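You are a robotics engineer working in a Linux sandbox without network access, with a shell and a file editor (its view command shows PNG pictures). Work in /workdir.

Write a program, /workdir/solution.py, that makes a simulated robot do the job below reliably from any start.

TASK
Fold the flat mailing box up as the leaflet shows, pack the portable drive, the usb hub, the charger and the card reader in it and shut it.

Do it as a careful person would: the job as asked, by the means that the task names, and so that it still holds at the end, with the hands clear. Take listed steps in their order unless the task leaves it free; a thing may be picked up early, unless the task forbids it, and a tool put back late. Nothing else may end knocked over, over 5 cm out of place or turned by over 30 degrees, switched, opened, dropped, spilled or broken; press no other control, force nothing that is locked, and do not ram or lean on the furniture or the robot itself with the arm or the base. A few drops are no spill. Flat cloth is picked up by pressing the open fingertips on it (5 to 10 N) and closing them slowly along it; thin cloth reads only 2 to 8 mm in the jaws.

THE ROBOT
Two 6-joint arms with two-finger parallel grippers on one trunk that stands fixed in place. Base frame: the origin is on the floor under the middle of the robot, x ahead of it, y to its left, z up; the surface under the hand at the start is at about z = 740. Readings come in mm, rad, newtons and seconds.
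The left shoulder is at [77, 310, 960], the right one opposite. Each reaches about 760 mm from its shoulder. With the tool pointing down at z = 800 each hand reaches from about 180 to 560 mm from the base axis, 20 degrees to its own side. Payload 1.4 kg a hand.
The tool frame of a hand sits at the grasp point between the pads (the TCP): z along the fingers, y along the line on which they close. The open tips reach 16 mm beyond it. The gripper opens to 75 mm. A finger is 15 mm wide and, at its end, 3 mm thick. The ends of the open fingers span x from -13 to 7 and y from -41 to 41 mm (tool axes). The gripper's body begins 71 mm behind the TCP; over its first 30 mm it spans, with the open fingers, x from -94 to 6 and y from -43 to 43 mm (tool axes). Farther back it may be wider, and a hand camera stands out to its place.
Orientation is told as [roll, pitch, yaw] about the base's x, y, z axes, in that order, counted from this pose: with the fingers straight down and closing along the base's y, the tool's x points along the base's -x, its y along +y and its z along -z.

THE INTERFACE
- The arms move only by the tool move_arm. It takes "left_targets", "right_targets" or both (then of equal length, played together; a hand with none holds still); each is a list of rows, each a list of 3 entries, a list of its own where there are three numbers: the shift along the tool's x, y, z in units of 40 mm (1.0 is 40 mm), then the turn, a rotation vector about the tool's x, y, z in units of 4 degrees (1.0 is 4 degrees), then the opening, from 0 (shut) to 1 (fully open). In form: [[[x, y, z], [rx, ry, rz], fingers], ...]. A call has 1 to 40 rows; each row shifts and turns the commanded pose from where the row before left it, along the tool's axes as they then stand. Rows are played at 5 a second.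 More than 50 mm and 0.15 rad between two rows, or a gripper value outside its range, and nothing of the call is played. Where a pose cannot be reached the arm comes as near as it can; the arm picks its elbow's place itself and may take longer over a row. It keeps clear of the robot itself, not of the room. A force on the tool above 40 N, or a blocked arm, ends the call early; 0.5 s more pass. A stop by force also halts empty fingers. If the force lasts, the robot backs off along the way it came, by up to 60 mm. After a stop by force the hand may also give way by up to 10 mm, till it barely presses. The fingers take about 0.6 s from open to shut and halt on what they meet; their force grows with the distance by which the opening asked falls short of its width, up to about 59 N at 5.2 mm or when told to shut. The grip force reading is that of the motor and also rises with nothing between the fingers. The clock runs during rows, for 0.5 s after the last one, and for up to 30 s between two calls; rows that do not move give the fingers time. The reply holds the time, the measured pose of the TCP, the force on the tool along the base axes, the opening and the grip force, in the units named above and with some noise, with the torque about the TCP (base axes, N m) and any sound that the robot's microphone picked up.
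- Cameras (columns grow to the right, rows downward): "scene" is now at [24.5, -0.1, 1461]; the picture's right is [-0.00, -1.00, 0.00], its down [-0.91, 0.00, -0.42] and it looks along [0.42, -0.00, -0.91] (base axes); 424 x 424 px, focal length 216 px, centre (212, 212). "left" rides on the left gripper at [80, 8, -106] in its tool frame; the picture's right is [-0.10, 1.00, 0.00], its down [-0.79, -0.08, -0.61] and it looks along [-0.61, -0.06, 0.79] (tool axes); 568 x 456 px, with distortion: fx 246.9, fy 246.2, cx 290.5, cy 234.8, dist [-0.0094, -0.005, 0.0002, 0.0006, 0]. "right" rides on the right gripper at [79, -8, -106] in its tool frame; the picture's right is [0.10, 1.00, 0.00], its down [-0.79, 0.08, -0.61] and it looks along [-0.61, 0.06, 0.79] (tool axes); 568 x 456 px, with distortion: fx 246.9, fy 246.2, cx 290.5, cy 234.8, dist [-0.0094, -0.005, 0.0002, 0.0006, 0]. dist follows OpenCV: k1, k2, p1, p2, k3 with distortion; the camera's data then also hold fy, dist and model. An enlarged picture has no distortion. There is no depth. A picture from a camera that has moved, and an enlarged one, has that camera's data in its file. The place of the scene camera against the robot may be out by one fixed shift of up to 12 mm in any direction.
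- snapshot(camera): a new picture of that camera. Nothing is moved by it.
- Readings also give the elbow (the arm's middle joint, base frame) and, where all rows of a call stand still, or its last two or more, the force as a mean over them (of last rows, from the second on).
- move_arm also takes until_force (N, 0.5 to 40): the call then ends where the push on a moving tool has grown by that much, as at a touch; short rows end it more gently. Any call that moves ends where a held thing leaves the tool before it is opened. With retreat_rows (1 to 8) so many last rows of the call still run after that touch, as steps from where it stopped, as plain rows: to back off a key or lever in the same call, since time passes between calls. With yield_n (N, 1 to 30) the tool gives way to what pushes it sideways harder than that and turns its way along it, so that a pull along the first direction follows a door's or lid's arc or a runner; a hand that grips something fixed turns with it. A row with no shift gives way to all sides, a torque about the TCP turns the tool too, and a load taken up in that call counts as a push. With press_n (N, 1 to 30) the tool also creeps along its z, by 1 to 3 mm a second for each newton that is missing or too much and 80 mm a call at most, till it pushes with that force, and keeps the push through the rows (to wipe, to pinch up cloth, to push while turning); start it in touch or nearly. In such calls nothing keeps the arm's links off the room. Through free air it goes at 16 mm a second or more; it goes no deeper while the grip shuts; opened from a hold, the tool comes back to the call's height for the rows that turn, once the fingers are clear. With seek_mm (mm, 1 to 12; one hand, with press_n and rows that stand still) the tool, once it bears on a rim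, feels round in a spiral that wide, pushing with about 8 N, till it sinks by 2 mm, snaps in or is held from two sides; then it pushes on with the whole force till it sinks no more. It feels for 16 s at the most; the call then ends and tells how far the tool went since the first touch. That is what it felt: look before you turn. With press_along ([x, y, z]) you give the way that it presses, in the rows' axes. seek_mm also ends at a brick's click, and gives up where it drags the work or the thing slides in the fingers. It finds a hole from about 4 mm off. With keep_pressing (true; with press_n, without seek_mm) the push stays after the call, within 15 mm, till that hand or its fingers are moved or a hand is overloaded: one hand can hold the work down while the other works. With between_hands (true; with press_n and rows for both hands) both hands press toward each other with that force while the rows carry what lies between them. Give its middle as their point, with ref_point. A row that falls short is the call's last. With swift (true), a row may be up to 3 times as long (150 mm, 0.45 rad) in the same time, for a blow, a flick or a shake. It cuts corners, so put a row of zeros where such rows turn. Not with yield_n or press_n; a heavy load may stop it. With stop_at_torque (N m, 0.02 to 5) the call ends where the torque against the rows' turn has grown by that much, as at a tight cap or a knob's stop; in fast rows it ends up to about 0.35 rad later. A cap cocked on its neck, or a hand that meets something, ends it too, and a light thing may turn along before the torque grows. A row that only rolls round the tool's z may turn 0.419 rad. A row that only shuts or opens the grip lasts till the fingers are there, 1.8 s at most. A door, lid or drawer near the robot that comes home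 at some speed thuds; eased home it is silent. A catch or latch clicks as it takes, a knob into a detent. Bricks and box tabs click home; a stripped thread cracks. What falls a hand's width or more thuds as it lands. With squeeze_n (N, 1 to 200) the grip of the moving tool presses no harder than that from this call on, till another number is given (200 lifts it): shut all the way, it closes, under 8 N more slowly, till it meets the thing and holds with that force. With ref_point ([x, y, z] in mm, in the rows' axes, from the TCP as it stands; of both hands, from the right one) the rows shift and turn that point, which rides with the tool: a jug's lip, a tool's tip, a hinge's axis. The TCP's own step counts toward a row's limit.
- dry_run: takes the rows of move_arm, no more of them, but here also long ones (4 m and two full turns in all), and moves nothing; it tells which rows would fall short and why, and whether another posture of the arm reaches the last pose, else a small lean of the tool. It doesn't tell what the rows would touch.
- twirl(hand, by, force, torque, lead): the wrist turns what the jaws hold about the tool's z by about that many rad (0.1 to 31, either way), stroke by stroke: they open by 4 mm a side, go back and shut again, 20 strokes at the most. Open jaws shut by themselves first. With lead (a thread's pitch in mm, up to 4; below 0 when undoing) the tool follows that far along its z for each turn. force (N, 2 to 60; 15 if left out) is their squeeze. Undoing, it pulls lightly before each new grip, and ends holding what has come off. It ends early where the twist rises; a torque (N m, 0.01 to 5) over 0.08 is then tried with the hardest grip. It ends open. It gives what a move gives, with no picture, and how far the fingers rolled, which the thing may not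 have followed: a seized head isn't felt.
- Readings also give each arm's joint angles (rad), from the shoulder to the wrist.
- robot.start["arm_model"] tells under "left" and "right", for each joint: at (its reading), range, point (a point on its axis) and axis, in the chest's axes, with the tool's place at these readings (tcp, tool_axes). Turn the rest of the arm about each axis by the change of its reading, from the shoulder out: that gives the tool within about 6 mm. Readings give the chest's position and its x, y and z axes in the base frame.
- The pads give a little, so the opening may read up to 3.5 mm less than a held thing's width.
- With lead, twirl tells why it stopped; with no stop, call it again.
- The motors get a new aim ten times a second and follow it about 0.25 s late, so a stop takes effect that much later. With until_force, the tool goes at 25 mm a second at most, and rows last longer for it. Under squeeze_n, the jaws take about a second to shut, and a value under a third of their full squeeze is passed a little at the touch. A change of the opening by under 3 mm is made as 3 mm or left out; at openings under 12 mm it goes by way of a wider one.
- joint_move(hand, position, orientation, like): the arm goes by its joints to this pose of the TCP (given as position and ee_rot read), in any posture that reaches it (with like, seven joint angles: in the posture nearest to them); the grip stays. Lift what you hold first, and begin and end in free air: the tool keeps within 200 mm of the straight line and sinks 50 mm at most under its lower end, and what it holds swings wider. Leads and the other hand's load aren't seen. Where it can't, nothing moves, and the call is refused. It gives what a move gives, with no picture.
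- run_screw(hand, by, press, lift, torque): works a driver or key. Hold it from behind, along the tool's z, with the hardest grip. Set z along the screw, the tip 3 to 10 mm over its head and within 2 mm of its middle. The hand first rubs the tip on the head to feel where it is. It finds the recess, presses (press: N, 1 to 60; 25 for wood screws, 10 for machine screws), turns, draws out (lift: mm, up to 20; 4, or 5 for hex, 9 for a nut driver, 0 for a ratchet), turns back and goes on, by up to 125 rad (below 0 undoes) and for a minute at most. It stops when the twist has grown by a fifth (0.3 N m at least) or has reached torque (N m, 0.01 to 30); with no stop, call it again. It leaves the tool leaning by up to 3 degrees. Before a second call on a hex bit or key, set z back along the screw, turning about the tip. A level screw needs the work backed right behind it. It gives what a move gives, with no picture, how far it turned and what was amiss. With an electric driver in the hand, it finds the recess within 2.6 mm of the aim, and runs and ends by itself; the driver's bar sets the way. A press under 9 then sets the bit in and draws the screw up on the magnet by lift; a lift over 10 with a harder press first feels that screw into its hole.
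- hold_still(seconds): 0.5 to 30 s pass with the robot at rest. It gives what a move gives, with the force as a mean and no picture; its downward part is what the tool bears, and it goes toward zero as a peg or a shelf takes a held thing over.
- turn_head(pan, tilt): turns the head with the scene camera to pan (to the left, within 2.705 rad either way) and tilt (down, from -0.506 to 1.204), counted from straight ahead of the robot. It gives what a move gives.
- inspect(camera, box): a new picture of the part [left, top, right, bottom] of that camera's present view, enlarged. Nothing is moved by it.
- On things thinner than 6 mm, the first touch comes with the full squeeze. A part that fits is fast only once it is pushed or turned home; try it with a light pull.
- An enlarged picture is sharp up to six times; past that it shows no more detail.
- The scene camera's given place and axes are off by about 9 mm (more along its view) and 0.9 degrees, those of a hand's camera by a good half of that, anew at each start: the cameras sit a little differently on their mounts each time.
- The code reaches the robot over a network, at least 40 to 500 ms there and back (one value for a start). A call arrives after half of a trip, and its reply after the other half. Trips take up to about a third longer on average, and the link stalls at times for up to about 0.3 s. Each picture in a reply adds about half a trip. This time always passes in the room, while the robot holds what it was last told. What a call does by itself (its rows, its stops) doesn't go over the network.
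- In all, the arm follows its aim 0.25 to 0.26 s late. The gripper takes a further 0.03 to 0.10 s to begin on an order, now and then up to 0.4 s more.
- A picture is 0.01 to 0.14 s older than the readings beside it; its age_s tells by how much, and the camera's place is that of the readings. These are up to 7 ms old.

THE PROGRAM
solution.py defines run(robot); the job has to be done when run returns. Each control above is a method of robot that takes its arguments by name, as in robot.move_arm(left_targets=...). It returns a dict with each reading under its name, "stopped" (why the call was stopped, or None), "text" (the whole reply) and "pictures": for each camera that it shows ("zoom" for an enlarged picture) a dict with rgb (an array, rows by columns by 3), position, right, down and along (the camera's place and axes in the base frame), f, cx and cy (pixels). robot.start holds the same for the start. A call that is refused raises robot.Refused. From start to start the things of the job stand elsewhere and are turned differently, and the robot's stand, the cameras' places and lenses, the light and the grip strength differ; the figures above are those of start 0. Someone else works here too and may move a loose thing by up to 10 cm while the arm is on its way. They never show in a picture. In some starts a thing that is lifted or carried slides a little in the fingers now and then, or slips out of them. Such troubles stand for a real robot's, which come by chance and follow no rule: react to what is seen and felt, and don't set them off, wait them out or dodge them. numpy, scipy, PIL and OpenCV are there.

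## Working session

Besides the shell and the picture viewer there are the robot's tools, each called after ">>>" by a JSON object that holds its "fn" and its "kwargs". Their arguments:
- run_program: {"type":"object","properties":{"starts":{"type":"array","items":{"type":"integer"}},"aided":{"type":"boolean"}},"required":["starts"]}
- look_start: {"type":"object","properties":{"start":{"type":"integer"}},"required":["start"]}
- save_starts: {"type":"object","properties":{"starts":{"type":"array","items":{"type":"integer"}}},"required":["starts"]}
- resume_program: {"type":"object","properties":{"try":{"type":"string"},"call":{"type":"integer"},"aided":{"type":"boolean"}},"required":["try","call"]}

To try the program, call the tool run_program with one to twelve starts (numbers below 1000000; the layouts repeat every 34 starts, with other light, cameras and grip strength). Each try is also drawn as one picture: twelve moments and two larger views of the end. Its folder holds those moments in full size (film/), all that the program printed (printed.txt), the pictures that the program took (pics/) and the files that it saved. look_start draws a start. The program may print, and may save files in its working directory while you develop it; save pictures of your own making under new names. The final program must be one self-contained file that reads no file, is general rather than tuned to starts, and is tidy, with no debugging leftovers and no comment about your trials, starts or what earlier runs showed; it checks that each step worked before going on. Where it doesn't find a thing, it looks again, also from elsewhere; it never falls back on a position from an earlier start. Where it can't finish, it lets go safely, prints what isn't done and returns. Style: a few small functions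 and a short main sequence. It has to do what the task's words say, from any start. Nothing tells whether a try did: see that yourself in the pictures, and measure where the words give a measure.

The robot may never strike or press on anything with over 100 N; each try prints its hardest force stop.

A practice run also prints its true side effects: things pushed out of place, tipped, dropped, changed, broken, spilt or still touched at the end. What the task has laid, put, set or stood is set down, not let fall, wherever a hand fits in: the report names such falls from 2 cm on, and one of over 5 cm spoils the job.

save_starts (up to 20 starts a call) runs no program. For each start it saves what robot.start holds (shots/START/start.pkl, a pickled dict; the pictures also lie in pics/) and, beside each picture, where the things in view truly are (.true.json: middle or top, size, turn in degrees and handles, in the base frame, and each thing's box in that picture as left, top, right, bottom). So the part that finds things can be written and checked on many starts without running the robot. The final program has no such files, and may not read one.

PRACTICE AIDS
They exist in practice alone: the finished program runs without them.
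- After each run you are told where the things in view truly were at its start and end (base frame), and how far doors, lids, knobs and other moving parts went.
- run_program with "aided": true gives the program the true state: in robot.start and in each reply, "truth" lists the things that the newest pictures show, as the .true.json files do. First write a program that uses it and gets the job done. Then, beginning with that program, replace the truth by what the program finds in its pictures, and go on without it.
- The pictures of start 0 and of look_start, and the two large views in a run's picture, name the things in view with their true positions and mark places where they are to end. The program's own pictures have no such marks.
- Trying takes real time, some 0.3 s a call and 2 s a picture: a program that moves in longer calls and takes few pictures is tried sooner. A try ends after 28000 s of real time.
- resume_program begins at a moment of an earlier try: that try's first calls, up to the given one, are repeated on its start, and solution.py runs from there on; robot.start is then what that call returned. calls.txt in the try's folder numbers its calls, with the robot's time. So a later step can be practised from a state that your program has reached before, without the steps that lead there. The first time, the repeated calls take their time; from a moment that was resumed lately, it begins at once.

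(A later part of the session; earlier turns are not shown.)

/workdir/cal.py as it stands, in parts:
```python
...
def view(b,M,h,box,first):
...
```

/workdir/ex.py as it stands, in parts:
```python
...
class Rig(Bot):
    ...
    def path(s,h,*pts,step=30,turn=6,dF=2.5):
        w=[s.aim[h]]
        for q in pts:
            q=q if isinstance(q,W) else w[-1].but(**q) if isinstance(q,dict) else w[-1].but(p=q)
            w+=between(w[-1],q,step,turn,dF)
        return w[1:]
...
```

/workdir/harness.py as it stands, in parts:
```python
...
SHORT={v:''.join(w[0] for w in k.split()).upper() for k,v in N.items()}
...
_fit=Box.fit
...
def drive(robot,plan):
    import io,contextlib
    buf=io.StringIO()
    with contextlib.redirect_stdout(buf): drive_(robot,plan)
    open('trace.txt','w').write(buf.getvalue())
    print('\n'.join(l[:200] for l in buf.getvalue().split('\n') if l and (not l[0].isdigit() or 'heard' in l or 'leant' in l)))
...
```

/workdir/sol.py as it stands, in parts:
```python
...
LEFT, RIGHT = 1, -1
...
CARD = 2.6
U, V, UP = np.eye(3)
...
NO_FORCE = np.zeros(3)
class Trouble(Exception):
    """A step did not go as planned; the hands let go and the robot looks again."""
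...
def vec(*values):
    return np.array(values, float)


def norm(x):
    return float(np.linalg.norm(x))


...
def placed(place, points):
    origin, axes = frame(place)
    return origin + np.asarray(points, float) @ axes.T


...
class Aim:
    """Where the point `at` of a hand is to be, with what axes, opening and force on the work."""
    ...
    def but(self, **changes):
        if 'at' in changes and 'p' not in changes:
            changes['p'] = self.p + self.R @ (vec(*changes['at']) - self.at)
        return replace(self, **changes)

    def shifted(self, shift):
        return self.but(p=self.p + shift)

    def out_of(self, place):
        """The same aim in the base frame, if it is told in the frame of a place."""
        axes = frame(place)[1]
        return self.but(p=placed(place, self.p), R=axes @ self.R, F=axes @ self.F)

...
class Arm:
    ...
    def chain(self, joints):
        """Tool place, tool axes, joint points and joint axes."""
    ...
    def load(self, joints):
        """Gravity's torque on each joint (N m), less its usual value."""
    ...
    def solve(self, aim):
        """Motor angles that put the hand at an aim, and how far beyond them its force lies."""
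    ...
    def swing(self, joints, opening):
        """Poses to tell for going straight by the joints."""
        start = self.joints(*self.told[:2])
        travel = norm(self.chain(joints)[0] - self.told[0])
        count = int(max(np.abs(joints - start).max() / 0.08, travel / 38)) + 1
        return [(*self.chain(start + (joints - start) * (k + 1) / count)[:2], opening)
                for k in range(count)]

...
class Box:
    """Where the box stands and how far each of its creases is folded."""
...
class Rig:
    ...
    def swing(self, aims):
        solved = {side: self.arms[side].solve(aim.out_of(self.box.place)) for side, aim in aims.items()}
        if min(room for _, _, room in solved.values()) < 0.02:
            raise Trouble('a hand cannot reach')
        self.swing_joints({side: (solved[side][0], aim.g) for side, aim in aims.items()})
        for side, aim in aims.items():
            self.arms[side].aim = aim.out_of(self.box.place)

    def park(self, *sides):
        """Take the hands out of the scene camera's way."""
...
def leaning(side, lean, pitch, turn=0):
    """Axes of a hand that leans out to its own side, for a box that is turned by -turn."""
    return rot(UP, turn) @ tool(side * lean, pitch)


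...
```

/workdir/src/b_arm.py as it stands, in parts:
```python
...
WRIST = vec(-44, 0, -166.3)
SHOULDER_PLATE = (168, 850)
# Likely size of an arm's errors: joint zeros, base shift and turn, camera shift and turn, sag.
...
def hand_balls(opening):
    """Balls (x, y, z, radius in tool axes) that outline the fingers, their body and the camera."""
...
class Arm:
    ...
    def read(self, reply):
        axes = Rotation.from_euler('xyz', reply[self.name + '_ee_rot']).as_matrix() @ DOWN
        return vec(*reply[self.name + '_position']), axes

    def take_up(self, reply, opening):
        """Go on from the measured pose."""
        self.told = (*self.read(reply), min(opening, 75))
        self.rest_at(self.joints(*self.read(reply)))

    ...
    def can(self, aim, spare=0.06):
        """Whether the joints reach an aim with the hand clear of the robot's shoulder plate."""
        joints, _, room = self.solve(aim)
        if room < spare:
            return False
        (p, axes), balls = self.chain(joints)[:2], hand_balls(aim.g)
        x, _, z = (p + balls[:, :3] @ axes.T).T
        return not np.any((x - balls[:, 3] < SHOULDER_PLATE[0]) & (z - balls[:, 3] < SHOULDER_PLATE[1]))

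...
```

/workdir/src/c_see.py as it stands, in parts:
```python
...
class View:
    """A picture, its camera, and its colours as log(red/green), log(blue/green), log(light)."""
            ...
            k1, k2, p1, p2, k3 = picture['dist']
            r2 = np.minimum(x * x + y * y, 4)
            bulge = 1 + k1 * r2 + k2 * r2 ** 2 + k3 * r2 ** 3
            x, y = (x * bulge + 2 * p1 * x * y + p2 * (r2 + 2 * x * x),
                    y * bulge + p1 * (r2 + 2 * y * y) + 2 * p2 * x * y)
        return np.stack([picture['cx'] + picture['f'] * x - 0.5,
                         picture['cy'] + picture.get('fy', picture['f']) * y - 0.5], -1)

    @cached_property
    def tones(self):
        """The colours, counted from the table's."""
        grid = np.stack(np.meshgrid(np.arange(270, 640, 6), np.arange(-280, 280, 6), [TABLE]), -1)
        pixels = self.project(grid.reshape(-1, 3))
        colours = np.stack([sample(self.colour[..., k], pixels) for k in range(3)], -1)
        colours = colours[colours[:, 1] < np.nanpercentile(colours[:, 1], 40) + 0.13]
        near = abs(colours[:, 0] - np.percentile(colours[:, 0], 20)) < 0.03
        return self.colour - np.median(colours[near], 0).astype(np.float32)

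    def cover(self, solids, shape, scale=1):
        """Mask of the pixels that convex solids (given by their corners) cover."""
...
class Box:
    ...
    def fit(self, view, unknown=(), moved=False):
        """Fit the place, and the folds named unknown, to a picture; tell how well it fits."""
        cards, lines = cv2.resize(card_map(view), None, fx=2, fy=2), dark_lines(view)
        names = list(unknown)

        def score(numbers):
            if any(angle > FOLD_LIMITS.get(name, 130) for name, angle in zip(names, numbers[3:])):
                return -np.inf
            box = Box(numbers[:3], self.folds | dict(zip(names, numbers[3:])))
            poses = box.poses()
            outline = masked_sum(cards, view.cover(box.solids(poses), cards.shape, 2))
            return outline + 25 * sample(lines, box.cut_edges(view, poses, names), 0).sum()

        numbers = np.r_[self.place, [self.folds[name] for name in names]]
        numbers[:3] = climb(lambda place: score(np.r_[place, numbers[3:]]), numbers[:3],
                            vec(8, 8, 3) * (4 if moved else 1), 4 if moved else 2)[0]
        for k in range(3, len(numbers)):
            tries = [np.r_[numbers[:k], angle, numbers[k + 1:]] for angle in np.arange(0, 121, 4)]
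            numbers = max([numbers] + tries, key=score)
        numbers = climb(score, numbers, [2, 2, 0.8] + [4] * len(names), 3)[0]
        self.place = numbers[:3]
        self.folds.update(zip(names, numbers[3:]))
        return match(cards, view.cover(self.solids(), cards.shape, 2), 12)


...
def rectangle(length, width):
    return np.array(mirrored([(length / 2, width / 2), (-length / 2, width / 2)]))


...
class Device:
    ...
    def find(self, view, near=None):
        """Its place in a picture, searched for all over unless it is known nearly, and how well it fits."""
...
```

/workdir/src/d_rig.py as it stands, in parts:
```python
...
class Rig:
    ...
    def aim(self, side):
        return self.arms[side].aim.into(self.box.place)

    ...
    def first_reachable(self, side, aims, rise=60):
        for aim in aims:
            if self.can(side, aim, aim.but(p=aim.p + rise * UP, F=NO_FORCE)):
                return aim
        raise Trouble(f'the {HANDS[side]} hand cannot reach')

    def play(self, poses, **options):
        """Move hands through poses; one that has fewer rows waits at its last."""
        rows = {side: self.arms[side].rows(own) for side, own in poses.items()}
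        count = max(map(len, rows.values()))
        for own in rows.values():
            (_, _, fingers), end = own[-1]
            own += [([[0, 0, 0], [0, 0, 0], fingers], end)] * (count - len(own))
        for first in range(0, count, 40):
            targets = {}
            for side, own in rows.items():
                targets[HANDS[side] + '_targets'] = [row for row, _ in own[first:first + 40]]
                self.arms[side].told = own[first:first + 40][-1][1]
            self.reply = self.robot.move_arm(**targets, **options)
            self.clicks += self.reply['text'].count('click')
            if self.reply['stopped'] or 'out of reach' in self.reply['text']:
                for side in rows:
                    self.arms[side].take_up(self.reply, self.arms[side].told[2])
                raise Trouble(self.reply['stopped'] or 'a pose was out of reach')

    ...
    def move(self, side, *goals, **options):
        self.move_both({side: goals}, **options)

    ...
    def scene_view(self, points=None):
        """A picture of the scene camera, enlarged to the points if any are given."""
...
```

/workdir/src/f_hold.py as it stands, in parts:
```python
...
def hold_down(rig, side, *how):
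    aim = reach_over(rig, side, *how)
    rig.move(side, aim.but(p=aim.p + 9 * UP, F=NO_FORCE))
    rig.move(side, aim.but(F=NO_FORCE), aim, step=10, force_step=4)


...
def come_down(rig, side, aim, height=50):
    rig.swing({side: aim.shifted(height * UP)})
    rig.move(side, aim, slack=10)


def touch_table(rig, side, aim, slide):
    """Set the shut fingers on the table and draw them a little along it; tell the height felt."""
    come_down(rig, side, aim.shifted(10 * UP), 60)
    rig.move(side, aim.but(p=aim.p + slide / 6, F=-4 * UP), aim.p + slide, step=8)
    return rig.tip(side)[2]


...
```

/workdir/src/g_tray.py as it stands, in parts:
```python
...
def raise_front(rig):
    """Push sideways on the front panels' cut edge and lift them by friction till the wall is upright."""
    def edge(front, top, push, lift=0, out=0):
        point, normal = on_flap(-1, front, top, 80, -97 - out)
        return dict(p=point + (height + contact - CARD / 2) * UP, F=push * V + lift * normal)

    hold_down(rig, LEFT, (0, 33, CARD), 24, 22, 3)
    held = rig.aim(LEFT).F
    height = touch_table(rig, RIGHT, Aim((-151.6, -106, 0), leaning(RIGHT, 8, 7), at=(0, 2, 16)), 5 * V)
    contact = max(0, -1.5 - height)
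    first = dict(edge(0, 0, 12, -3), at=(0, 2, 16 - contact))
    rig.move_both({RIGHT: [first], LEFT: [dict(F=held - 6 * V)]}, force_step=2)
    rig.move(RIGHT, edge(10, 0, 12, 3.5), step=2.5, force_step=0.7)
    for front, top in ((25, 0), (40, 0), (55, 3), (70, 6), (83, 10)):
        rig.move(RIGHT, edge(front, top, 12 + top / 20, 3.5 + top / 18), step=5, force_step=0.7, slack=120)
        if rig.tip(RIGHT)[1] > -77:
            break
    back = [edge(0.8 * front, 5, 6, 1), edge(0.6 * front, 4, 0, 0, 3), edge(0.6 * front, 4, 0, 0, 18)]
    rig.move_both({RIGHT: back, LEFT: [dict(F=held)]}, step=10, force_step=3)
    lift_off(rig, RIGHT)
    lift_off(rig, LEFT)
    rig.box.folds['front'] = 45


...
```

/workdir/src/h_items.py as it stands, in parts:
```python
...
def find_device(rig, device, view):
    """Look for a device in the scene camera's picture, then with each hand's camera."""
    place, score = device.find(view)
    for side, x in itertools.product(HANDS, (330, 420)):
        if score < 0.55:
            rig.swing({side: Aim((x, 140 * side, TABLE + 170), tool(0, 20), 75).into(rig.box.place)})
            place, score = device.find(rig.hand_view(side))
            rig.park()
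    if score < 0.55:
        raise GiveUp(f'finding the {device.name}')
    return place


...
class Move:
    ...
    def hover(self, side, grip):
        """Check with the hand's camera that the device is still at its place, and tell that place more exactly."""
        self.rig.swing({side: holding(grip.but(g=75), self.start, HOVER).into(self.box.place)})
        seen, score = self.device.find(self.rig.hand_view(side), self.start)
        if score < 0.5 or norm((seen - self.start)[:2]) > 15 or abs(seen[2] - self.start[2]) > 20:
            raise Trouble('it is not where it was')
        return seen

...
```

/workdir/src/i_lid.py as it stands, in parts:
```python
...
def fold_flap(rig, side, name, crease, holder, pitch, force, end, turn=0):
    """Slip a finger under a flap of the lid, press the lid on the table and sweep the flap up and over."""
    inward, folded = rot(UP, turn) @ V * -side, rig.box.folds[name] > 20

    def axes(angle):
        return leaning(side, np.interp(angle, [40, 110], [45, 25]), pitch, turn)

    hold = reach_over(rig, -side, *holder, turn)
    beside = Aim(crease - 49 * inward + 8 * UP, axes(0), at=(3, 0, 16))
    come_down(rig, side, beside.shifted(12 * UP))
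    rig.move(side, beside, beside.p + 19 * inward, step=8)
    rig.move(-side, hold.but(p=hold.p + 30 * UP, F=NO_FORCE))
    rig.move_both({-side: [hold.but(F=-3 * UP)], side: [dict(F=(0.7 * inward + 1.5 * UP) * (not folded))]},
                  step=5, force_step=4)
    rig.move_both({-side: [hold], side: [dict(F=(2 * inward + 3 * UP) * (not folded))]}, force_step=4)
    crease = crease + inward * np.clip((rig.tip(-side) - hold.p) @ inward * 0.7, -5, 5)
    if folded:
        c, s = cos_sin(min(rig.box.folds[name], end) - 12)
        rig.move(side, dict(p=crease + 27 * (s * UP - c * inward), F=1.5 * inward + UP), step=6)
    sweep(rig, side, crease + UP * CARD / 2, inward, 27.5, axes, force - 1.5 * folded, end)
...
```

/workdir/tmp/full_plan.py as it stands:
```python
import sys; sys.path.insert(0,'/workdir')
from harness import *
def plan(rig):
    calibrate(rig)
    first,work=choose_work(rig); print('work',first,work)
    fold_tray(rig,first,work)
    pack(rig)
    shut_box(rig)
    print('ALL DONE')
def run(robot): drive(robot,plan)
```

>>> {"fn": "run_program", "kwargs": {"starts": [0]}}

```text
start 0: the program ran to its end; ended at 56 s after 121 calls; force stops 0; side effects: none; picture: runs/080_start0/film.png
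truly, at the start (base frame, mm): flat mailing box middle [350.0, -32.0, 741.0], turned -90.0 degrees; portable drive middle [295.0, 263.0, 748.0], turned -107.0 degrees; flat mailing box inside top [352.0, -32.0, 743.0], turned -90.0 degrees; usb hub middle [529.0, 177.0, 749.0], turned -27.0 degrees; charger middle [278.0, -281.0, 750.0], turned 28.0 degrees; card reader middle [498.0, -258.0, 748.0], turned -143.0 degrees; key brush middle [245.0, 445.0, 781.0], turned -90.0 degrees; lens pen middle [245.0, 505.0, 773.0], turned -90.0 degrees; flat mailing box right side middle [350.0, -156.0, 741.0], turned to 0.0 degrees (shut 90.0, open 0.0); flat mailing box right front ear middle [253.0, -156.0, 741.0], turned to -0.0 degrees (shut 90.0, open 0.0); air bulb middle [245.0, 385.0, 784.0], turned -90.0 degrees; flat mailing box front wall middle [256.0, -32.0, 741.0], turned to -0.0 degrees (shut 90.0, open 0.0); flat mailing box wall top middle [230.0, -32.0, 741.0], turned to -0.0 degrees (shut 90.0, open 0.0); flat mailing box inner wall middle [205.0, -32.0, 741.0], turned to 0.0 degrees (shut 90.0, open 0.0); flat mailing box right back ear middle [444.0, -156.0, 741.0], turned to 0.0 degrees (shut 90.0, open 0.0); flat mailing box back wall middle [445.0, -32.0, 741.0], turned to -0.0 degrees (shut 90.0, open 0.0)
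truly, at the end (base frame, mm): flat mailing box middle [350.0, -32.0, 741.0], turned -90.0 degrees; portable drive middle [295.0, 263.0, 748.0], turned -107.0 degrees; usb hub middle [529.0, 177.0, 749.0], turned -27.0 degrees; charger middle [278.0, -281.0, 750.0], turned 28.0 degrees; card reader middle [498.0, -258.0, 748.0], turned -143.0 degrees; flat mailing box inner wall middle [205.0, -32.0, 741.0], turned to 0.0 degrees (shut 90.0, open 0.0); flat mailing box wall top middle [230.0, -32.0, 741.0], turned to -0.0 degrees (shut 90.0, open 0.0); flat mailing box front wall middle [256.0, -32.0, 741.0], turned to -0.0 degrees (shut 90.0, open 0.0); flat mailing box right front ear middle [253.0, -156.0, 741.0], turned to -0.0 degrees (shut 90.0, open 0.0); flat mailing box left front ear middle [254.0, 92.0, 741.0], turned to -0.0 degrees (shut 90.0, open 0.0); flat mailing box right side middle [350.0, -156.0, 741.0], turned to 0.0 degrees (shut 90.0, open 0.0); key brush middle [245.0, 445.0, 781.0], turned -90.0 degrees; air bulb middle [245.0, 385.0, 784.0], turned -90.0 degrees; flat mailing box left side middle [351.0, 92.0, 741.0], turned to 0.0 degrees (shut 90.0, open 0.0); lens pen middle [245.0, 505.0, 773.0], turned -90.0 degrees; flat mailing box back wall middle [445.0, -32.0, 741.0], turned to -0.0 degrees (shut 90.0, open 0.0)
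truly, parts that move: flat mailing box right side turns from 90 (shut) to 0 (open) degrees: 0 at the start, 0 to 0 on the way, 0 at the end; flat mailing box right front ear turns from 90 (shut) to 0 (open) degrees: -0 at the start, -0 to -0 on the way, -0 at the end; flat mailing box front wall turns from 90 (shut) to 0 (open) degrees: -0 at the start, -0 to -0 on the way, -0 at the end; flat mailing box wall top turns from 90 (shut) to 0 (open) degrees: -0 at the start, -0 to -0 on the way, -0 at the end; flat mailing box inner wall turns from 90 (shut) to 0 (open) degrees: 0 at the start, 0 to 0 on the way, 0 at the end; flat mailing box right back ear turns from 90 (shut) to 0 (open) degrees: 0 at the start, 0 to 0 on the way, 0 at the end; flat mailing box back wall turns from 90 (shut) to 0 (open) degrees: -0 at the start, -0 to -0 on the way, -0 at the end; flat mailing box left front ear turns from 90 (shut) to 0 (open) degrees: -0 at the start, -0 to -0 on the way, -0 at the end
end t=54 calls=21 real=99 cpu=7
```

```bash
cd /workdir && grep "^P" runs/080_start0/trace.txt | awk '$2==-150' ; grep -c "^P -70" runs/080_start0/trace.txt; grep "^P -70 8 7" runs/080_start0/trace.txt
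```

```text
0
```

```bash
cd /workdir && cat runs/080_start0/trace.txt | head; tail -3 runs/080_start0/calls.txt | cut -c1-300; ls runs/080_start0
```

```text
end t=54 calls=21 real=99 cpu=7
119 54.9 s dry_run
120 55.2 s dry_run
121 55.4 s dry_run
calls.txt
film
film.png
finds.pkl
looks.pkl
pics
plate.pkl
printed.txt
rigs.pkl
solution.py
trace.txt
```

```bash
cd /workdir && python3 - <<'E'
import pickle
for n in (0,1,2,3,5,7,9):
    s=pickle.load(open(f'shots/{n}/start.pkl','rb')); print(n,s['chest position'],s['chest axes'])
E
cat > solution.py <<'E'
import sys; sys.path.insert(0,'/workdir')
from harness import *
import re
def plan(rig):
    VERBOSE[0]=0
    rig.box=Box((0,0,0)); rig.park(); arm=rig.arms[RIGHT]; out=[]
    for y in (-150,):
     for lean in (8,):
      for pitch in (0,7,14,21,28):
        a=Aim((200,y,50),leaning(RIGHT,lean,pitch)); rig.swing({RIGHT:a})
        for x in (185,215,245):
            way=[a.but(p=(x,y,50)),*[a.but(p=(x,y,z)) for z in np.arange(30,-45,-2)]]
            poses=[(*arm.chain(arm.solve(w.out_of(rig.box.place))[0])[:2],0) for w in way]
            rows=[r for r,_ in arm.rows(poses)][:40]
            t=rig.robot.robot.dry_run(right_targets=rows)['text']
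            print('P',y,lean,pitch,x,len(rows),poses[-1][0],t[:130])
def run(robot): drive(robot,plan)
E
```

```text
0 [-0.0, 0.1, 960.1] [[1.0, -0.0004, 0.0], [0.0004, 1.0, 0.0], [0.0, 0.0, 1.0]]
1 [0.1, 0.0, 960.1] [[1.0, -0.0004, 0.0], [0.0004, 1.0, 0.0], [0.0, 0.0, 1.0]]
2 [-0.1, 0.1, 960.0] [[1.0, -0.0004, 0.0], [0.0004, 1.0, 0.0], [0.0, 0.0, 1.0]]
3 [0.1, 0.0, 960.0] [[1.0, -0.0004, 0.0], [0.0004, 1.0, 0.0], [0.0, 0.0, 1.0]]
5 [0.1, -0.1, 959.9] [[1.0, -0.0004, 0.0], [0.0004, 1.0, 0.0], [0.0, 0.0, 1.0]]
7 [0.1, -0.2, 959.8] [[1.0, -0.0004, 0.0], [0.0004, 1.0, 0.0], [0.0, 0.0, 1.0]]
9 [-0.1, 0.0, 960.0] [[1.0, -0.0004, 0.0], [0.0004, 1.0, 0.0], [0.0, 0.0, 1.0]]
```

>>> {"fn": "run_program", "kwargs": {"starts": [3]}}

```text
start 3: the program ran to its end; ended at 12 s after 21 calls; force stops 0; side effects: none; picture: runs/081_start3/film.png
truly, at the start (base frame, mm): flat mailing box middle [348.0, 3.0, 741.0], turned -66.0 degrees; portable drive middle [285.0, 271.0, 748.0], turned -176.0 degrees; flat mailing box inside top [350.0, 4.0, 743.0], turned -66.0 degrees; usb hub middle [583.0, 273.0, 749.0], turned -127.0 degrees; charger middle [342.0, -235.0, 750.0], turned 131.0 degrees; card reader middle [574.0, -212.0, 748.0], turned 97.0 degrees; flat mailing box left back ear middle [383.0, 154.0, 741.0], turned to 0.0 degrees (shut 90.0, open 0.0); flat mailing box right front ear middle [311.0, -150.0, 741.0], turned to -0.0 degrees (shut 90.0, open 0.0); flat mailing box right side middle [399.0, -110.0, 741.0], turned to 0.0 degrees (shut 90.0, open 0.0); flat mailing box left side middle [297.0, 116.0, 741.0], turned to 0.0 degrees (shut 90.0, open 0.0); flat mailing box left lid wing middle [472.0, 183.0, 741.0], turned to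 0.0 degrees (shut 90.0, open 0.0); flat mailing box back wall middle [434.0, 41.0, 741.0], turned to -0.0 degrees (shut 90.0, open 0.0); flat mailing box right back ear middle [484.0, -72.0, 741.0], turned to 0.0 degrees (shut 90.0, open 0.0); flat mailing box front wall middle [262.0, -36.0, 741.0], turned to -0.0 degrees (shut 90.0, open 0.0); flat mailing box wall top middle [239.0, -46.0, 741.0], turned to -0.0 degrees (shut 90.0, open 0.0); flat mailing box left front ear middle [209.0, 77.0, 741.0], turned to -0.0 degrees (shut 90.0, open 0.0)
truly, at the end (base frame, mm): flat mailing box middle [348.0, 3.0, 741.0], turned -66.0 degrees; portable drive middle [285.0, 271.0, 748.0], turned -176.0 degrees; flat mailing box inside top [350.0, 4.0, 743.0], turned -66.0 degrees; usb hub middle [583.0, 273.0, 749.0], turned -127.0 degrees; charger middle [342.0, -235.0, 750.0], turned 131.0 degrees; card reader middle [574.0, -212.0, 748.0], turned 97.0 degrees; flat mailing box right front ear middle [311.0, -150.0, 741.0], turned to -0.0 degrees (shut 90.0, open 0.0); flat mailing box inner wall middle [215.0, -57.0, 741.0], turned to -0.0 degrees (shut 90.0, open 0.0); flat mailing box wall top middle [239.0, -46.0, 741.0], turned to -0.0 degrees (shut 90.0, open 0.0); flat mailing box front wall middle [262.0, -36.0, 741.0], turned to -0.0 degrees (shut 90.0, open 0.0); flat mailing box right side middle [399.0, -110.0, 741.0], turned to 0.0 degrees (shut 90.0, open 0.0); air bulb middle [245.0, 485.0, 784.0], turned -90.0 degrees; flat mailing box left front ear middle [209.0, 77.0, 741.0], turned to -0.0 degrees (shut 90.0, open 0.0); key brush middle [245.0, 545.0, 781.0], turned -90.0 degrees; flat mailing box right back ear middle [484.0, -72.0, 741.0],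 turned to 0.0 degrees (shut 90.0, open 0.0); flat mailing box left side middle [297.0, 116.0, 741.0], turned to 0.0 degrees (shut 90.0, open 0.0)
truly, parts that move: flat mailing box left back ear turns from 90 (shut) to 0 (open) degrees: 0 at the start, 0 to 0 on the way, 0 at the end; flat mailing box right front ear turns from 90 (shut) to 0 (open) degrees: -0 at the start, -0 to -0 on the way, -0 at the end; flat mailing box right side turns from 90 (shut) to 0 (open) degrees: 0 at the start, 0 to 0 on the way, 0 at the end; flat mailing box left side turns from 90 (shut) to 0 (open) degrees: 0 at the start, 0 to 0 on the way, 0 at the end; flat mailing box left lid wing turns from 90 (shut) to 0 (open) degrees: 0 at the start, 0 to 0 on the way, 0 at the end; flat mailing box back wall turns from 90 (shut) to 0 (open) degrees: -0 at the start, -0 to -0 on the way, -0 at the end; flat mailing box right back ear turns from 90 (shut) to 0 (open) degrees: 0 at the start, 0 to 0 on the way, 0 at the end; flat mailing box front wall turns from 90 (shut) to 0 (open) degrees: -0 at the start, -0 to -0 on the way, -0 at the end
P -150 8 0 185 39 [ 185.  -152.2  711.8] every row is in reach
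P -150 8 0 215 39 [ 215.  -152.2  711.8] every row is in reach
P -150 8 0 245 39 [ 245.  -152.2  711.8] every row is in reach
P -150 8 7 185 39 [ 186.9 -152.2  711.7] every row is in reach
P -150 8 7 215 39 [ 216.9 -152.2  711.7] every row is in reach
P -150 8 7 245 39 [ 246.9 -152.2  711.7] every row is in reach
P -150 8 14 185 39 [ 188.9 -152.2  711.4] every row is in reach
P -150 8 14 215 39 [ 218.9 -152.2  711.4] every row is in reach
P -150 8 14 245 39 [ 248.9 -152.2  711.4] every row is in reach
P -150 8 21 185 39 [ 190.7 -152.1  710.8] every row is in reach
P -150 8 21 215 39 [ 220.7 -152.1  710.8] every row is in reach
P -150 8 21 245 39 [ 250.7 -152.1  710.8] every row is in reach
P -150 8 28 185 39 [ 192.5 -152.   710. ] every row is in reach
P -150 8 28 215 39 [ 222.5 -152.   710. ] every row is in reach
P -150 8 28 245 39 [ 252.5 -152.   710. ] every row is in reach
end t=12 calls=6 real=22 cpu=2
```

```bash
cd /workdir && cat > solution.py <<'E'
import sys; sys.path.insert(0,'/workdir')
from harness import *
import re
def plan(rig):
    VERBOSE[0]=0
    rig.box=Box((0,0,0)); rig.park(); arm=rig.arms[RIGHT]; out=[]
    for y,lean in ((-150,8),(-70,-4)):
      for pitch in (0,7,14,21,28):
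        a=Aim((200,y,50),leaning(RIGHT,lean,pitch)); rig.swing({RIGHT:a}); res=[]
        for x in (185,200,215,230,245,260):
            way=[a.but(p=(200,y,50)).but(p=((x+200)/2,y,50)),a.but(p=(x,y,50)),*[a.but(p=(x,y,z)) for z in np.arange(30,-65,-5)]]
            poses=[(*arm.chain(arm.solve(w.out_of(rig.box.place))[0])[:2],0) for w in way]
            t=rig.robot.robot.dry_run(right_targets=[r for r,_ in arm.rows(poses)][:40])['text']
            m=re.search(r'row (\d+): (.*?); short by ([\d.]+)',t)
            if m:
                k=int(m.group(1))-1; p,R,_=poses[k]; p=p+float(m.group(3))*UP; out.append((p,R)); c=p+R@vec(82,0,-108); res.append(f"x{x}: z{way[k].p[2]+float(m.group(3)):.0f} cam{c[0]:.0f},{c[2]:.0f}")
        print('P',y,lean,pitch,' | '.join(res))
    pickle.dump(out,open('plate.pkl','wb'))
def run(robot): drive(robot,plan)
E
```

```text
(no output)
```

>>> {"fn": "run_program", "kwargs": {"starts": [3]}}

```text
start 3: the program ran to its end; ended at 23 s after 71 calls; force stops 0; side effects: none; picture: runs/082_start3/film.png
truly, at the start (base frame, mm): flat mailing box middle [348.0, 3.0, 741.0], turned -66.0 degrees; portable drive middle [285.0, 271.0, 748.0], turned -176.0 degrees; flat mailing box inside top [350.0, 4.0, 743.0], turned -66.0 degrees; usb hub middle [583.0, 273.0, 749.0], turned -127.0 degrees; charger middle [342.0, -235.0, 750.0], turned 131.0 degrees; card reader middle [574.0, -212.0, 748.0], turned 97.0 degrees; flat mailing box left back ear middle [383.0, 154.0, 741.0], turned to 0.0 degrees (shut 90.0, open 0.0); flat mailing box right front ear middle [311.0, -150.0, 741.0], turned to -0.0 degrees (shut 90.0, open 0.0); flat mailing box right side middle [399.0, -110.0, 741.0], turned to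 0.0 degrees (shut 90.0, open 0.0); flat mailing box left side middle [297.0, 116.0, 741.0], turned to 0.0 degrees (shut 90.0, open 0.0); flat mailing box left lid wing middle [472.0, 183.0, 741.0], turned to 0.0 degrees (shut 90.0, open 0.0); flat mailing box back wall middle [434.0, 41.0, 741.0], turned to -0.0 degrees (shut 90.0, open 0.0); flat mailing box right back ear middle [484.0, -72.0, 741.0], turned to 0.0 degrees (shut 90.0, open 0.0); flat mailing box front wall middle [262.0, -36.0, 741.0], turned to -0.0 degrees (shut 90.0, open 0.0); flat mailing box wall top middle [239.0, -46.0, 741.0], turned to -0.0 degrees (shut 90.0, open 0.0); flat mailing box left front ear middle [209.0, 77.0, 741.0], turned to -0.0 degrees (shut 90.0, open 0.0)
truly, at the end (base frame, mm): flat mailing box middle [348.0, 3.0, 741.0], turned -66.0 degrees; portable drive middle [285.0, 271.0, 748.0], turned -176.0 degrees; flat mailing box inside top [350.0, 4.0, 743.0], turned -66.0 degrees; usb hub middle [583.0, 273.0, 749.0], turned -127.0 degrees; charger middle [342.0, -235.0, 750.0], turned 131.0 degrees; card reader middle [574.0, -212.0, 748.0], turned 97.0 degrees; flat mailing box inner wall middle [215.0, -57.0, 741.0], turned to -0.0 degrees (shut 90.0, open 0.0); flat mailing box wall top middle [239.0, -46.0, 741.0], turned to -0.0 degrees (shut 90.0, open 0.0); flat mailing box front wall middle [262.0, -36.0, 741.0], turned to -0.0 degrees (shut 90.0, open 0.0); flat mailing box right front ear middle [311.0, -150.0, 741.0], turned to -0.0 degrees (shut 90.0, open 0.0); flat mailing box left front ear middle [209.0, 77.0, 741.0], turned to -0.0 degrees (shut 90.0, open 0.0); flat mailing box right side middle [399.0, -110.0, 741.0], turned to 0.0 degrees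 (shut 90.0, open 0.0); flat mailing box left side middle [297.0, 116.0, 741.0], turned to 0.0 degrees (shut 90.0, open 0.0); air bulb middle [245.0, 485.0, 784.0], turned -90.0 degrees; flat mailing box back wall middle [434.0, 41.0, 741.0], turned to -0.0 degrees (shut 90.0, open 0.0); key brush middle [245.0, 545.0, 781.0], turned -90.0 degrees
truly, parts that move: flat mailing box left back ear turns from 90 (shut) to 0 (open) degrees: 0 at the start, 0 to 0 on the way, 0 at the end; flat mailing box right front ear turns from 90 (shut) to 0 (open) degrees: -0 at the start, -0 to -0 on the way, -0 at the end; flat mailing box right side turns from 90 (shut) to 0 (open) degrees: 0 at the start, 0 to 0 on the way, 0 at the end; flat mailing box left side turns from 90 (shut) to 0 (open) degrees: 0 at the start, 0 to 0 on the way, 0 at the end; flat mailing box left lid wing turns from 90 (shut) to 0 (open) degrees: 0 at the start, 0 to 0 on the way, 0 at the end; flat mailing box back wall turns from 90 (shut) to 0 (open) degrees: -0 at the start, -0 to -0 on the way, -0 at the end; flat mailing box right back ear turns from 90 (shut) to 0 (open) degrees: 0 at the start, 0 to 0 on the way, 0 at the end; flat mailing box front wall turns from 90 (shut) to 0 (open) degrees: -0 at the start, -0 to -0 on the way, -0 at the end
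P -150 8 0 x185: z0 cam103,863 | x200: z0 cam118,863 | x215: z0 cam133,863 | x230: z0 cam148,863 | x245: z0 cam163,863 | x260: z-11 cam178,852
P -150 8 7 x185: z-10 cam119,862 | x200: z-10 cam134,862 | x215: z-10 cam149,862 | x230: z-10 cam164,862 | x245: z-25 cam179,847
P -150 8 14 x185: z-16 cam135,863 | x200: z-16 cam150,863 | x215: z-16 cam165,863
P -150 8 21 x185: z-21 cam153,863 | x200: z-25 cam168,859
P -150 8 28 x185: z-30 cam171,857
P -70 -4 0 x185: z-1 cam103,863 | x200: z-1 cam118,863 | x215: z-1 cam133,863 | x230: z-1 cam148,863 | x245: z-1 cam163,863 | x260: z-12 cam178,852
P -70 -4 7 x185: z-11 cam119,862 | x200: z-10 cam134,863 | x215: z-10 cam149,863 | x230: z-10 cam164,863 | x245: z-25 cam179,848
P -70 -4 14 x185: z-20 cam135,860 | x200: z-20 cam150,860 | x215: z-20 cam165,860
P -70 -4 21 x185: z-25 cam153,860 | x200: z-25 cam168,860
P -70 -4 28 x185: z-30 cam171,858
end t=22 calls=11 real=47 cpu=3
```

```bash
cd /workdir && cp tmp/full_plan.py solution.py && cat > sub.py <<'E'
def sub(p,a,b):
    p='/workdir/'+p; s=open(p).read(); assert s.count(a)==1,(p,a,s.count(a)); open(p,'w').write(s.replace(a,b))
E
python3 - <<'E'
from sub import sub
sub('src/b_arm.py',"SHOULDER_PLATE = (168, 850)","SHOULDER_PLATE = (163, 843)")
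sub('src/b_arm.py','''        joints, _, room = self.solve(aim)
        if room < spare:
            return False
        (p, axes), balls = self.chain(joints)[:2], hand_balls(aim.g)''','''        joints, give, room = self.solve(aim)
        if room < spare:
            return False
        (p, axes), balls = self.chain(joints + give)[:2], hand_balls(aim.g)''')
sub('src/d_rig.py','''            if self.reply['stopped'] or 'out of reach' in self.reply['text']:
                for side in rows:
                    self.arms[side].take_up(self.reply, self.arms[side].told[2])
                raise Trouble(self.reply['stopped'] or 'a pose was out of reach')''','''            halted = [arm for arm in self.arms.values()
                      if self.reply['stopped'] or f'{arm.name} hand out of reach' in self.reply['text']]
            for arm in halted:
                arm.take_up(self.reply, arm.told[2])
            if halted:
                raise Trouble(self.reply['stopped'] or 'a pose was out of reach')''')
sub('src/f_hold.py','''    rig.move(side, aim.but(p=aim.p + slide / 6, F=-4 * UP), aim.p + slide, step=8)
''','''    rig.move(side, aim.p + 6 * UP, aim.p, dict(F=-4 * UP), aim.p + slide, step=2.5, force_step=1.4)
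''')
sub('src/g_tray.py','''    hold_down(rig, LEFT, (0, 33, CARD), 24, 22, 3)
    held = rig.aim(LEFT).F
    height = touch_table(rig, RIGHT, Aim((-151.6, -106, 0), leaning(RIGHT, 8, 7), at=(0, 2, 16)), 5 * V)
''','''    fingers = (Aim((-151.6, -106, 0), leaning(RIGHT, 8, pitch), 0, -7 * UP, (0, 2, 16)) for pitch in range(7, 35, 2))
    finger = rig.first_reachable(RIGHT, fingers).but(F=NO_FORCE)
    hold_down(rig, LEFT, (0, 33, CARD), 24, 22, 3)
    held = rig.aim(LEFT).F
    height = touch_table(rig, RIGHT, finger, 5 * V)
''')
sub('src/c_see.py',"for angle in np.arange(0, 121, 4)]","for angle in np.arange(-48 * ('ear' in names[k - 3][0]), 121, 4)]")
sub('src/i_lid.py','''    beside = Aim(crease - 49 * inward + 8 * UP, axes(0), at=(3, 0, 16))
    come_down(rig, side, beside.shifted(12 * UP))
    rig.move(side, beside, beside.p + 19 * inward, step=8)
''','''    beside = Aim(crease - 52 * inward + 3 * UP, axes(0), at=(3, 0, 16))
    low = crease + (touch_table(rig, side, beside, NO_FORCE) + 1.5) * UP
    rig.move(side, dict(p=low - 50 * inward, F=NO_FORCE), low - 30 * inward, step=8, force_step=4)
''')
sub('src/c_see.py','''    @cached_property
    def tones(self):
        """The colours, counted from the table's."""
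''','''    @cached_property
    def table_colour(self):
''')
sub('src/c_see.py','''        return self.colour - np.median(colours[near], 0).astype(np.float32)
''','''        return np.median(colours[near], 0).astype(np.float32)

    @cached_property
    def tones(self):
        return self.colour - self.table_colour
''')
sub('src/h_items.py','''    place, score = device.find(view)
    for side, x''','''    place, score = device.find(view)
    if score > 0.3:
        close = rig.scene_view(placed(place, [(*corner, 0) for corner in rectangle(130, 130)]))
        close.table_colour = view.table_colour
        place, score = device.find(close)
    for side, x''')
sub('src/h_items.py',"if score < 0.5 or norm((seen - self.start)[:2]) > 15 or abs(seen[2] - self.start[2]) > 20:","if score < 0.4 or norm((seen - self.start)[:2]) > 15 or abs(seen[2] - self.start[2]) > 25:")
E
./build.sh; python3 evalfit.py 079 2>&1 | head -0; python3 - <<'E'
import sys; sys.path.insert(0,'/workdir')
from showfit import *
for run in sorted(glob.glob('runs/07[79]_*/looks.pkl')):
    out=[]
    for k,L in enumerate(pickle.load(open(run,'rb'))):
        if not any('ear' in n[0] for n in L['unknown']): continue
        v=View(L['pic']); v.camera=L['camera']; b=copy.deepcopy(L['prior']); q=harness._fit(b,v,L['unknown'],L['moved'])
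        out.append(' '.join(f"{SHORT[n]}={b.folds[n]:.0f}({L['folds'].get(n,np.nan):.0f})" for n in L['unknown'] if 'ear' in n[0]))
    print(run[5:15],' | '.join(out))
E
```

```text
1722 sol.py
077_start1 LFE=-36(-35) LBE=-34(-35) | RFE=-38(-37) RBE=-36(nan) | LFE=81(80) LBE=89(92) | RFE=83(82) RBE=90(nan)
077_start3 LFE=6(0) LBE=-3(0) | LFE=0(0) LBE=2(0) | LFE=0(0) LBE=2(0) | LFE=0(0) LBE=2(0)
077_start5 RFE=-36(-36) RBE=-34(-36) | LFE=-32(-31) LBE=-30(nan) | LFE=82(nan) LBE=90(nan) | RFE=80(80) RBE=91(94)
077_start9 RFE=5(nan) RBE=-1(0) | RFE=-36(nan) RBE=-34(-36) | LFE=-34(-33) LBE=-32(-33) | LFE=82(80) LBE=90(nan) | RFE=82(80) RBE=89(nan)
079_start2 RFE=-35(-34) RBE=-32(nan) | LFE=8(0) LBE=66(nan) | LFE=-38(-36) LBE=-34(nan) | LFE=84(nan) LBE=89(nan) | RFE=84(81) RBE=87(94)
079_start3 LFE=-32(-31) LBE=-31(-31) | RFE=-16(-15) RBE=-14(nan) | LFE=84(83) LBE=90(nan) | RFE=80(79) RBE=-10(-11) | RFE=80(79) RBE=90(nan)
079_start5 RFE=-37(-36) RBE=-36(-36) | LFE=-36(-34) LBE=-33(nan) | LFE=80(nan) LBE=90(nan) | RFE=81(80) RBE=90(93)
079_start7 RFE=-20(-20) RBE=-19(nan) | LFE=-26(-23) LBE=-20(nan) | LFE=84(nan) LBE=-20(nan) | RFE=84(80) RBE=-18(-20)
```

```bash
cd /workdir && grep -n "LOOK" runs/079_start3/trace.txt | cut -c1-140; sed -n 20,30p runs/079_start3/trace.txt | cut -c1-170; sed -n 26,80p runs/079_start3/trace.txt | cut -c1-170 | grep -v "come_down\|grip_wall\|lift_off" | tail -42
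```

```text
2:4 t4 LOOK q0.74 [353.5   0.   23.8] true-[-5.5  3.   0.2]  0.3s
3:5 t4 LOOK q0.76 [354.    0.2  23.9] true-[-6.   2.8  0.1]  0.3s
4:73 t90 LOOK q0.76 [353.8   0.2  23.9] true-[-5.8  2.8  0.1]  0.2s
5:141 t181 LOOK q0.76 [354.    0.2  23.9] true-[-6.   2.8  0.1]  0.2s
19:159 t226 LOOK q0.78 [340.6   3.2  23.5] true-[ 8.4 -1.2  0.5] LS=82(81) LFE=-32(-31) LBE=-31(-31) 0.7s
25:168 t241 LOOK q0.82 [350.2  -0.5   0.2] true-[ 7.8 -1.5  0.8]  0.2s
38:185 t284 LOOK q0.82 [350.5   0.2   0.5] true-[ 7.5 -1.2  0.5] RS=79(79) RFE=-16(-15) RBE=60(nan) 0.8s
59:213 t358 LOOK q0.82 [350.5  -2.5   0.4] true-[ 8.5 -1.5  0.6] LFE=84(83) LBE=90(nan) LS=76(76) 0.8s
76:235 t413 LOOK q0.78 [350.   -3.5   0.4] true-[ 9.  -0.5  0.6] RFE=80(79) RBE=-10(-11) RS=77(76) 0.9s
89:252 t452 LOOK q0.77 [348.   -1.8  -0.6] true-[ 8.  -0.2  0.6] RFE=80(79) RBE=90(nan) RS=78(76) 0.8s
98:264 t475 LOOK q0.77 [347.5  -1.5  -0.6] true-[ 8.5 -0.5  0.6] FW=0(nan) 0.3s
107:276 t497 LOOK q0.77 [347.5  -1.5  -0.6] true-[ 7.5 -0.5  0.6] FW=0(nan) 0.3s
116:288 t519 LOOK q0.77 [347.5  -1.5  -0.6] true-[ 7.5 -0.5  0.6] FW=0(nan) 0.3s
125:300 t541 LOOK q0.77 [347.5  -2.   -0.6] true-[ 7.5 -1.   0.6] FW=0(nan) 0.3s
162 come_down:969 l[-1 105 23] lag[1 -1 0] F[0 0 1] o38.1  
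163 grip_wall:994 l[-1 105 22] lag[1 -1 1] F[1 -1 2] o2.1 LS=83 
164 grip_wall:997 l[-1 105 22] lag[1 -1 1] F[-1 0 2] o2.1  
165 slide_box:1018 l[49 88 22] lag[1 0 1] F[-2 1 1] o2.1 @358,-2,1 
166 release_wall:1001 l[0 105 76] lag[0 -1 2] F[-1 0 -1] o30.0 LS=81 
168 t241 LOOK q0.82 [350.2  -0.5   0.2] true-[ 7.8 -1.5  0.8]  0.2s
171 hold_down:959 l[0 60 9] lag[0 -2 2] F[0 0 1]  
172 hold_down:960 l[-6 64 -4] lag[6 -6 6] F[0 0 22]  
174 come_down:969 r[-1 -157 9] lag[1 2 1] F[-1 0 1]  
175 touch_table:975 r[-5 -156 -1] lag[5 9 1] F[-1 -2 5]  
176 pry_side:1040 r[-2 -141 0] lag[2 -6 -1] F[-1 -13 5] l[-4 60 -2] lag[4 -2 5] F[0 5 22]  
171 hold_down:959 l[0 60 9] lag[0 -2 2] F[0 0 1]  
172 hold_down:960 l[-6 64 -4] lag[6 -6 6] F[0 0 22]  
175 touch_table:975 r[-5 -156 -1] lag[5 9 1] F[-1 -2 5]  
176 pry_side:1040 r[-2 -141 0] lag[2 -6 -1] F[-1 -13 5] l[-4 60 -2] lag[4 -2 5] F[0 5 22]  
177 pry_side:1041 r[-1 -133 24] lag[1 2 8] F[0 -12 1] RS=31 
178 pry_side:1043 r[-1 -154 18] lag[1 -1 2] F[0 2 0] l[-7 65 -4] lag[7 -7 7] F[1 -1 23] RS=10 
179 fold_side:1061 r[-1 -141 3] lag[1 -4 -2] F[0 -3 1]  
180 fold_side:1062 r[-1 -113 39] lag[1 -2 -5] F[0 -4 1] RS=70 
181 fold_side:1064 r[-2 -70 16] lag[2 2 -2] F[1 -6 21] RS=148 RBE=-29 RFE=-29 
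182 fold_side:1066 r[0 -112 69] lag[0 2 1] F[0 0 0] RS=79 RFE=-15 RBE=-15 
185 t284 LOOK q0.82 [350.5   0.2   0.5] true-[ 7.5 -1.2  0.5] RS=79(79) RFE=-16(-15) RBE=60(nan) 0.8s
193 turn_ear:1089 l[104 109 25] lag[-1 -3 2] F[-3 1 0] o6.3 LBE=-11 
194 turn_ear:1090 l[37 90 27] lag[1 -8 3] F[2 -2 -1] o6.3 LBE=153 LS=79 @357,-5,2 
195 turn_ear:1092 l[76 72 76] lag[-1 -1 1] F[-1 0 -1] o30.3 LBE=79 
198 pinch_back_ear:1108 l[46 99 24] lag[-11 3 1] F[4 -1 -1] o4.8 LBE=172 LS=83 LFE=-29 
199 pinch_back_ear:1110 l[77 91 23] lag[0 -2 3] F[-2 1 0] o38.7 LBE=93 LS=80 
200 pinch_back_ear:1111 l[78 90 71] lag[-1 -1 1] F[2 -1 0] o38.7  
203 turn_ear:1089 l[-120 111 23] lag[5 -4 4] F[1 -1 0] o6.3 LFE=-12 LS=78 
204 turn_ear:1090 l[-81 60 31] lag[-1 1 3] F[-1 1 0] o6.3 LFE=71 
205 turn_ear:1092 l[-106 79 77] lag[0 -1 -1] F[0 0 -1] o30.3 LFE=30 
208 turn_ear:1089 l[-89 79 30] lag[1 -3 2] F[0 1 0] o5.7 LFE=51 
209 turn_ear:1090 l[-36 96 26] lag[0 -7 3] F[-1 0 0] o5.7 LFE=160 LS=75 @359,-4,1 
210 turn_ear:1092 l[-69 72 77] lag[-2 -1 0] F[0 -1 0] o29.7 LFE=83 
211 release_wall:1001 r[10 -104 78] lag[0 0 0] F[-1 -1 -2] o30.0 RS=79 
213 t358 LOOK q0.82 [350.5  -2.5   0.4] true-[ 8.5 -1.5  0.6] LFE=84(83) LBE=90(nan) LS=76(76) 0.8s
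220 pinch_back_ear:1108 r[37 -103 25] lag[-3 1 0] F[3 2 -1] o2.1 RS=85 RBE=-12 
221 pinch_back_ear:1110 r[74 -92 26] lag[3 3 1] F[-1 -1 1] o39.0 RBE=-6 RS=80 
222 pinch_back_ear:1111 r[77 -90 71] lag[0 1 1] F[0 0 -1] o39.0 RBE=-11 RS=79 
225 turn_ear:1089 r[-119 -110 23] lag[4 4 4] F[-1 0 0] o6.0 RFE=-6 
226 turn_ear:1090 r[-80 -60 31] lag[-2 -1 3] F[-1 0 0] o6.3 RFE=74 RS=81 
227 turn_ear:1092 r[-106 -77 78] lag[0 -1 -2] F[1 0 -1] o30.0 RFE=34 RS=79 
230 turn_ear:1089 r[-89 -78 31] lag[1 2 0] F[0 -1 -1] o5.4 RFE=54 
231 turn_ear:1090 r[-36 -92 29] lag[-1 6 1] F[1 2 1] o5.4 RFE=152 RS=76 
232 turn_ear:1092 r[-72 -72 77] lag[0 2 0] F[-1 0 0] o30.3 RFE=79 
233 release_wall:1001 l[12 105 78] lag[-2 -1 1] F[0 -1 -1] o30.0 LS=81 
235 t413 LOOK q0.78 [350.   -3.5   0.4] true-[ 9.  -0.5  0.6] RFE=80(79) RBE=-10(-11) RS=77(76) 0.9s
```

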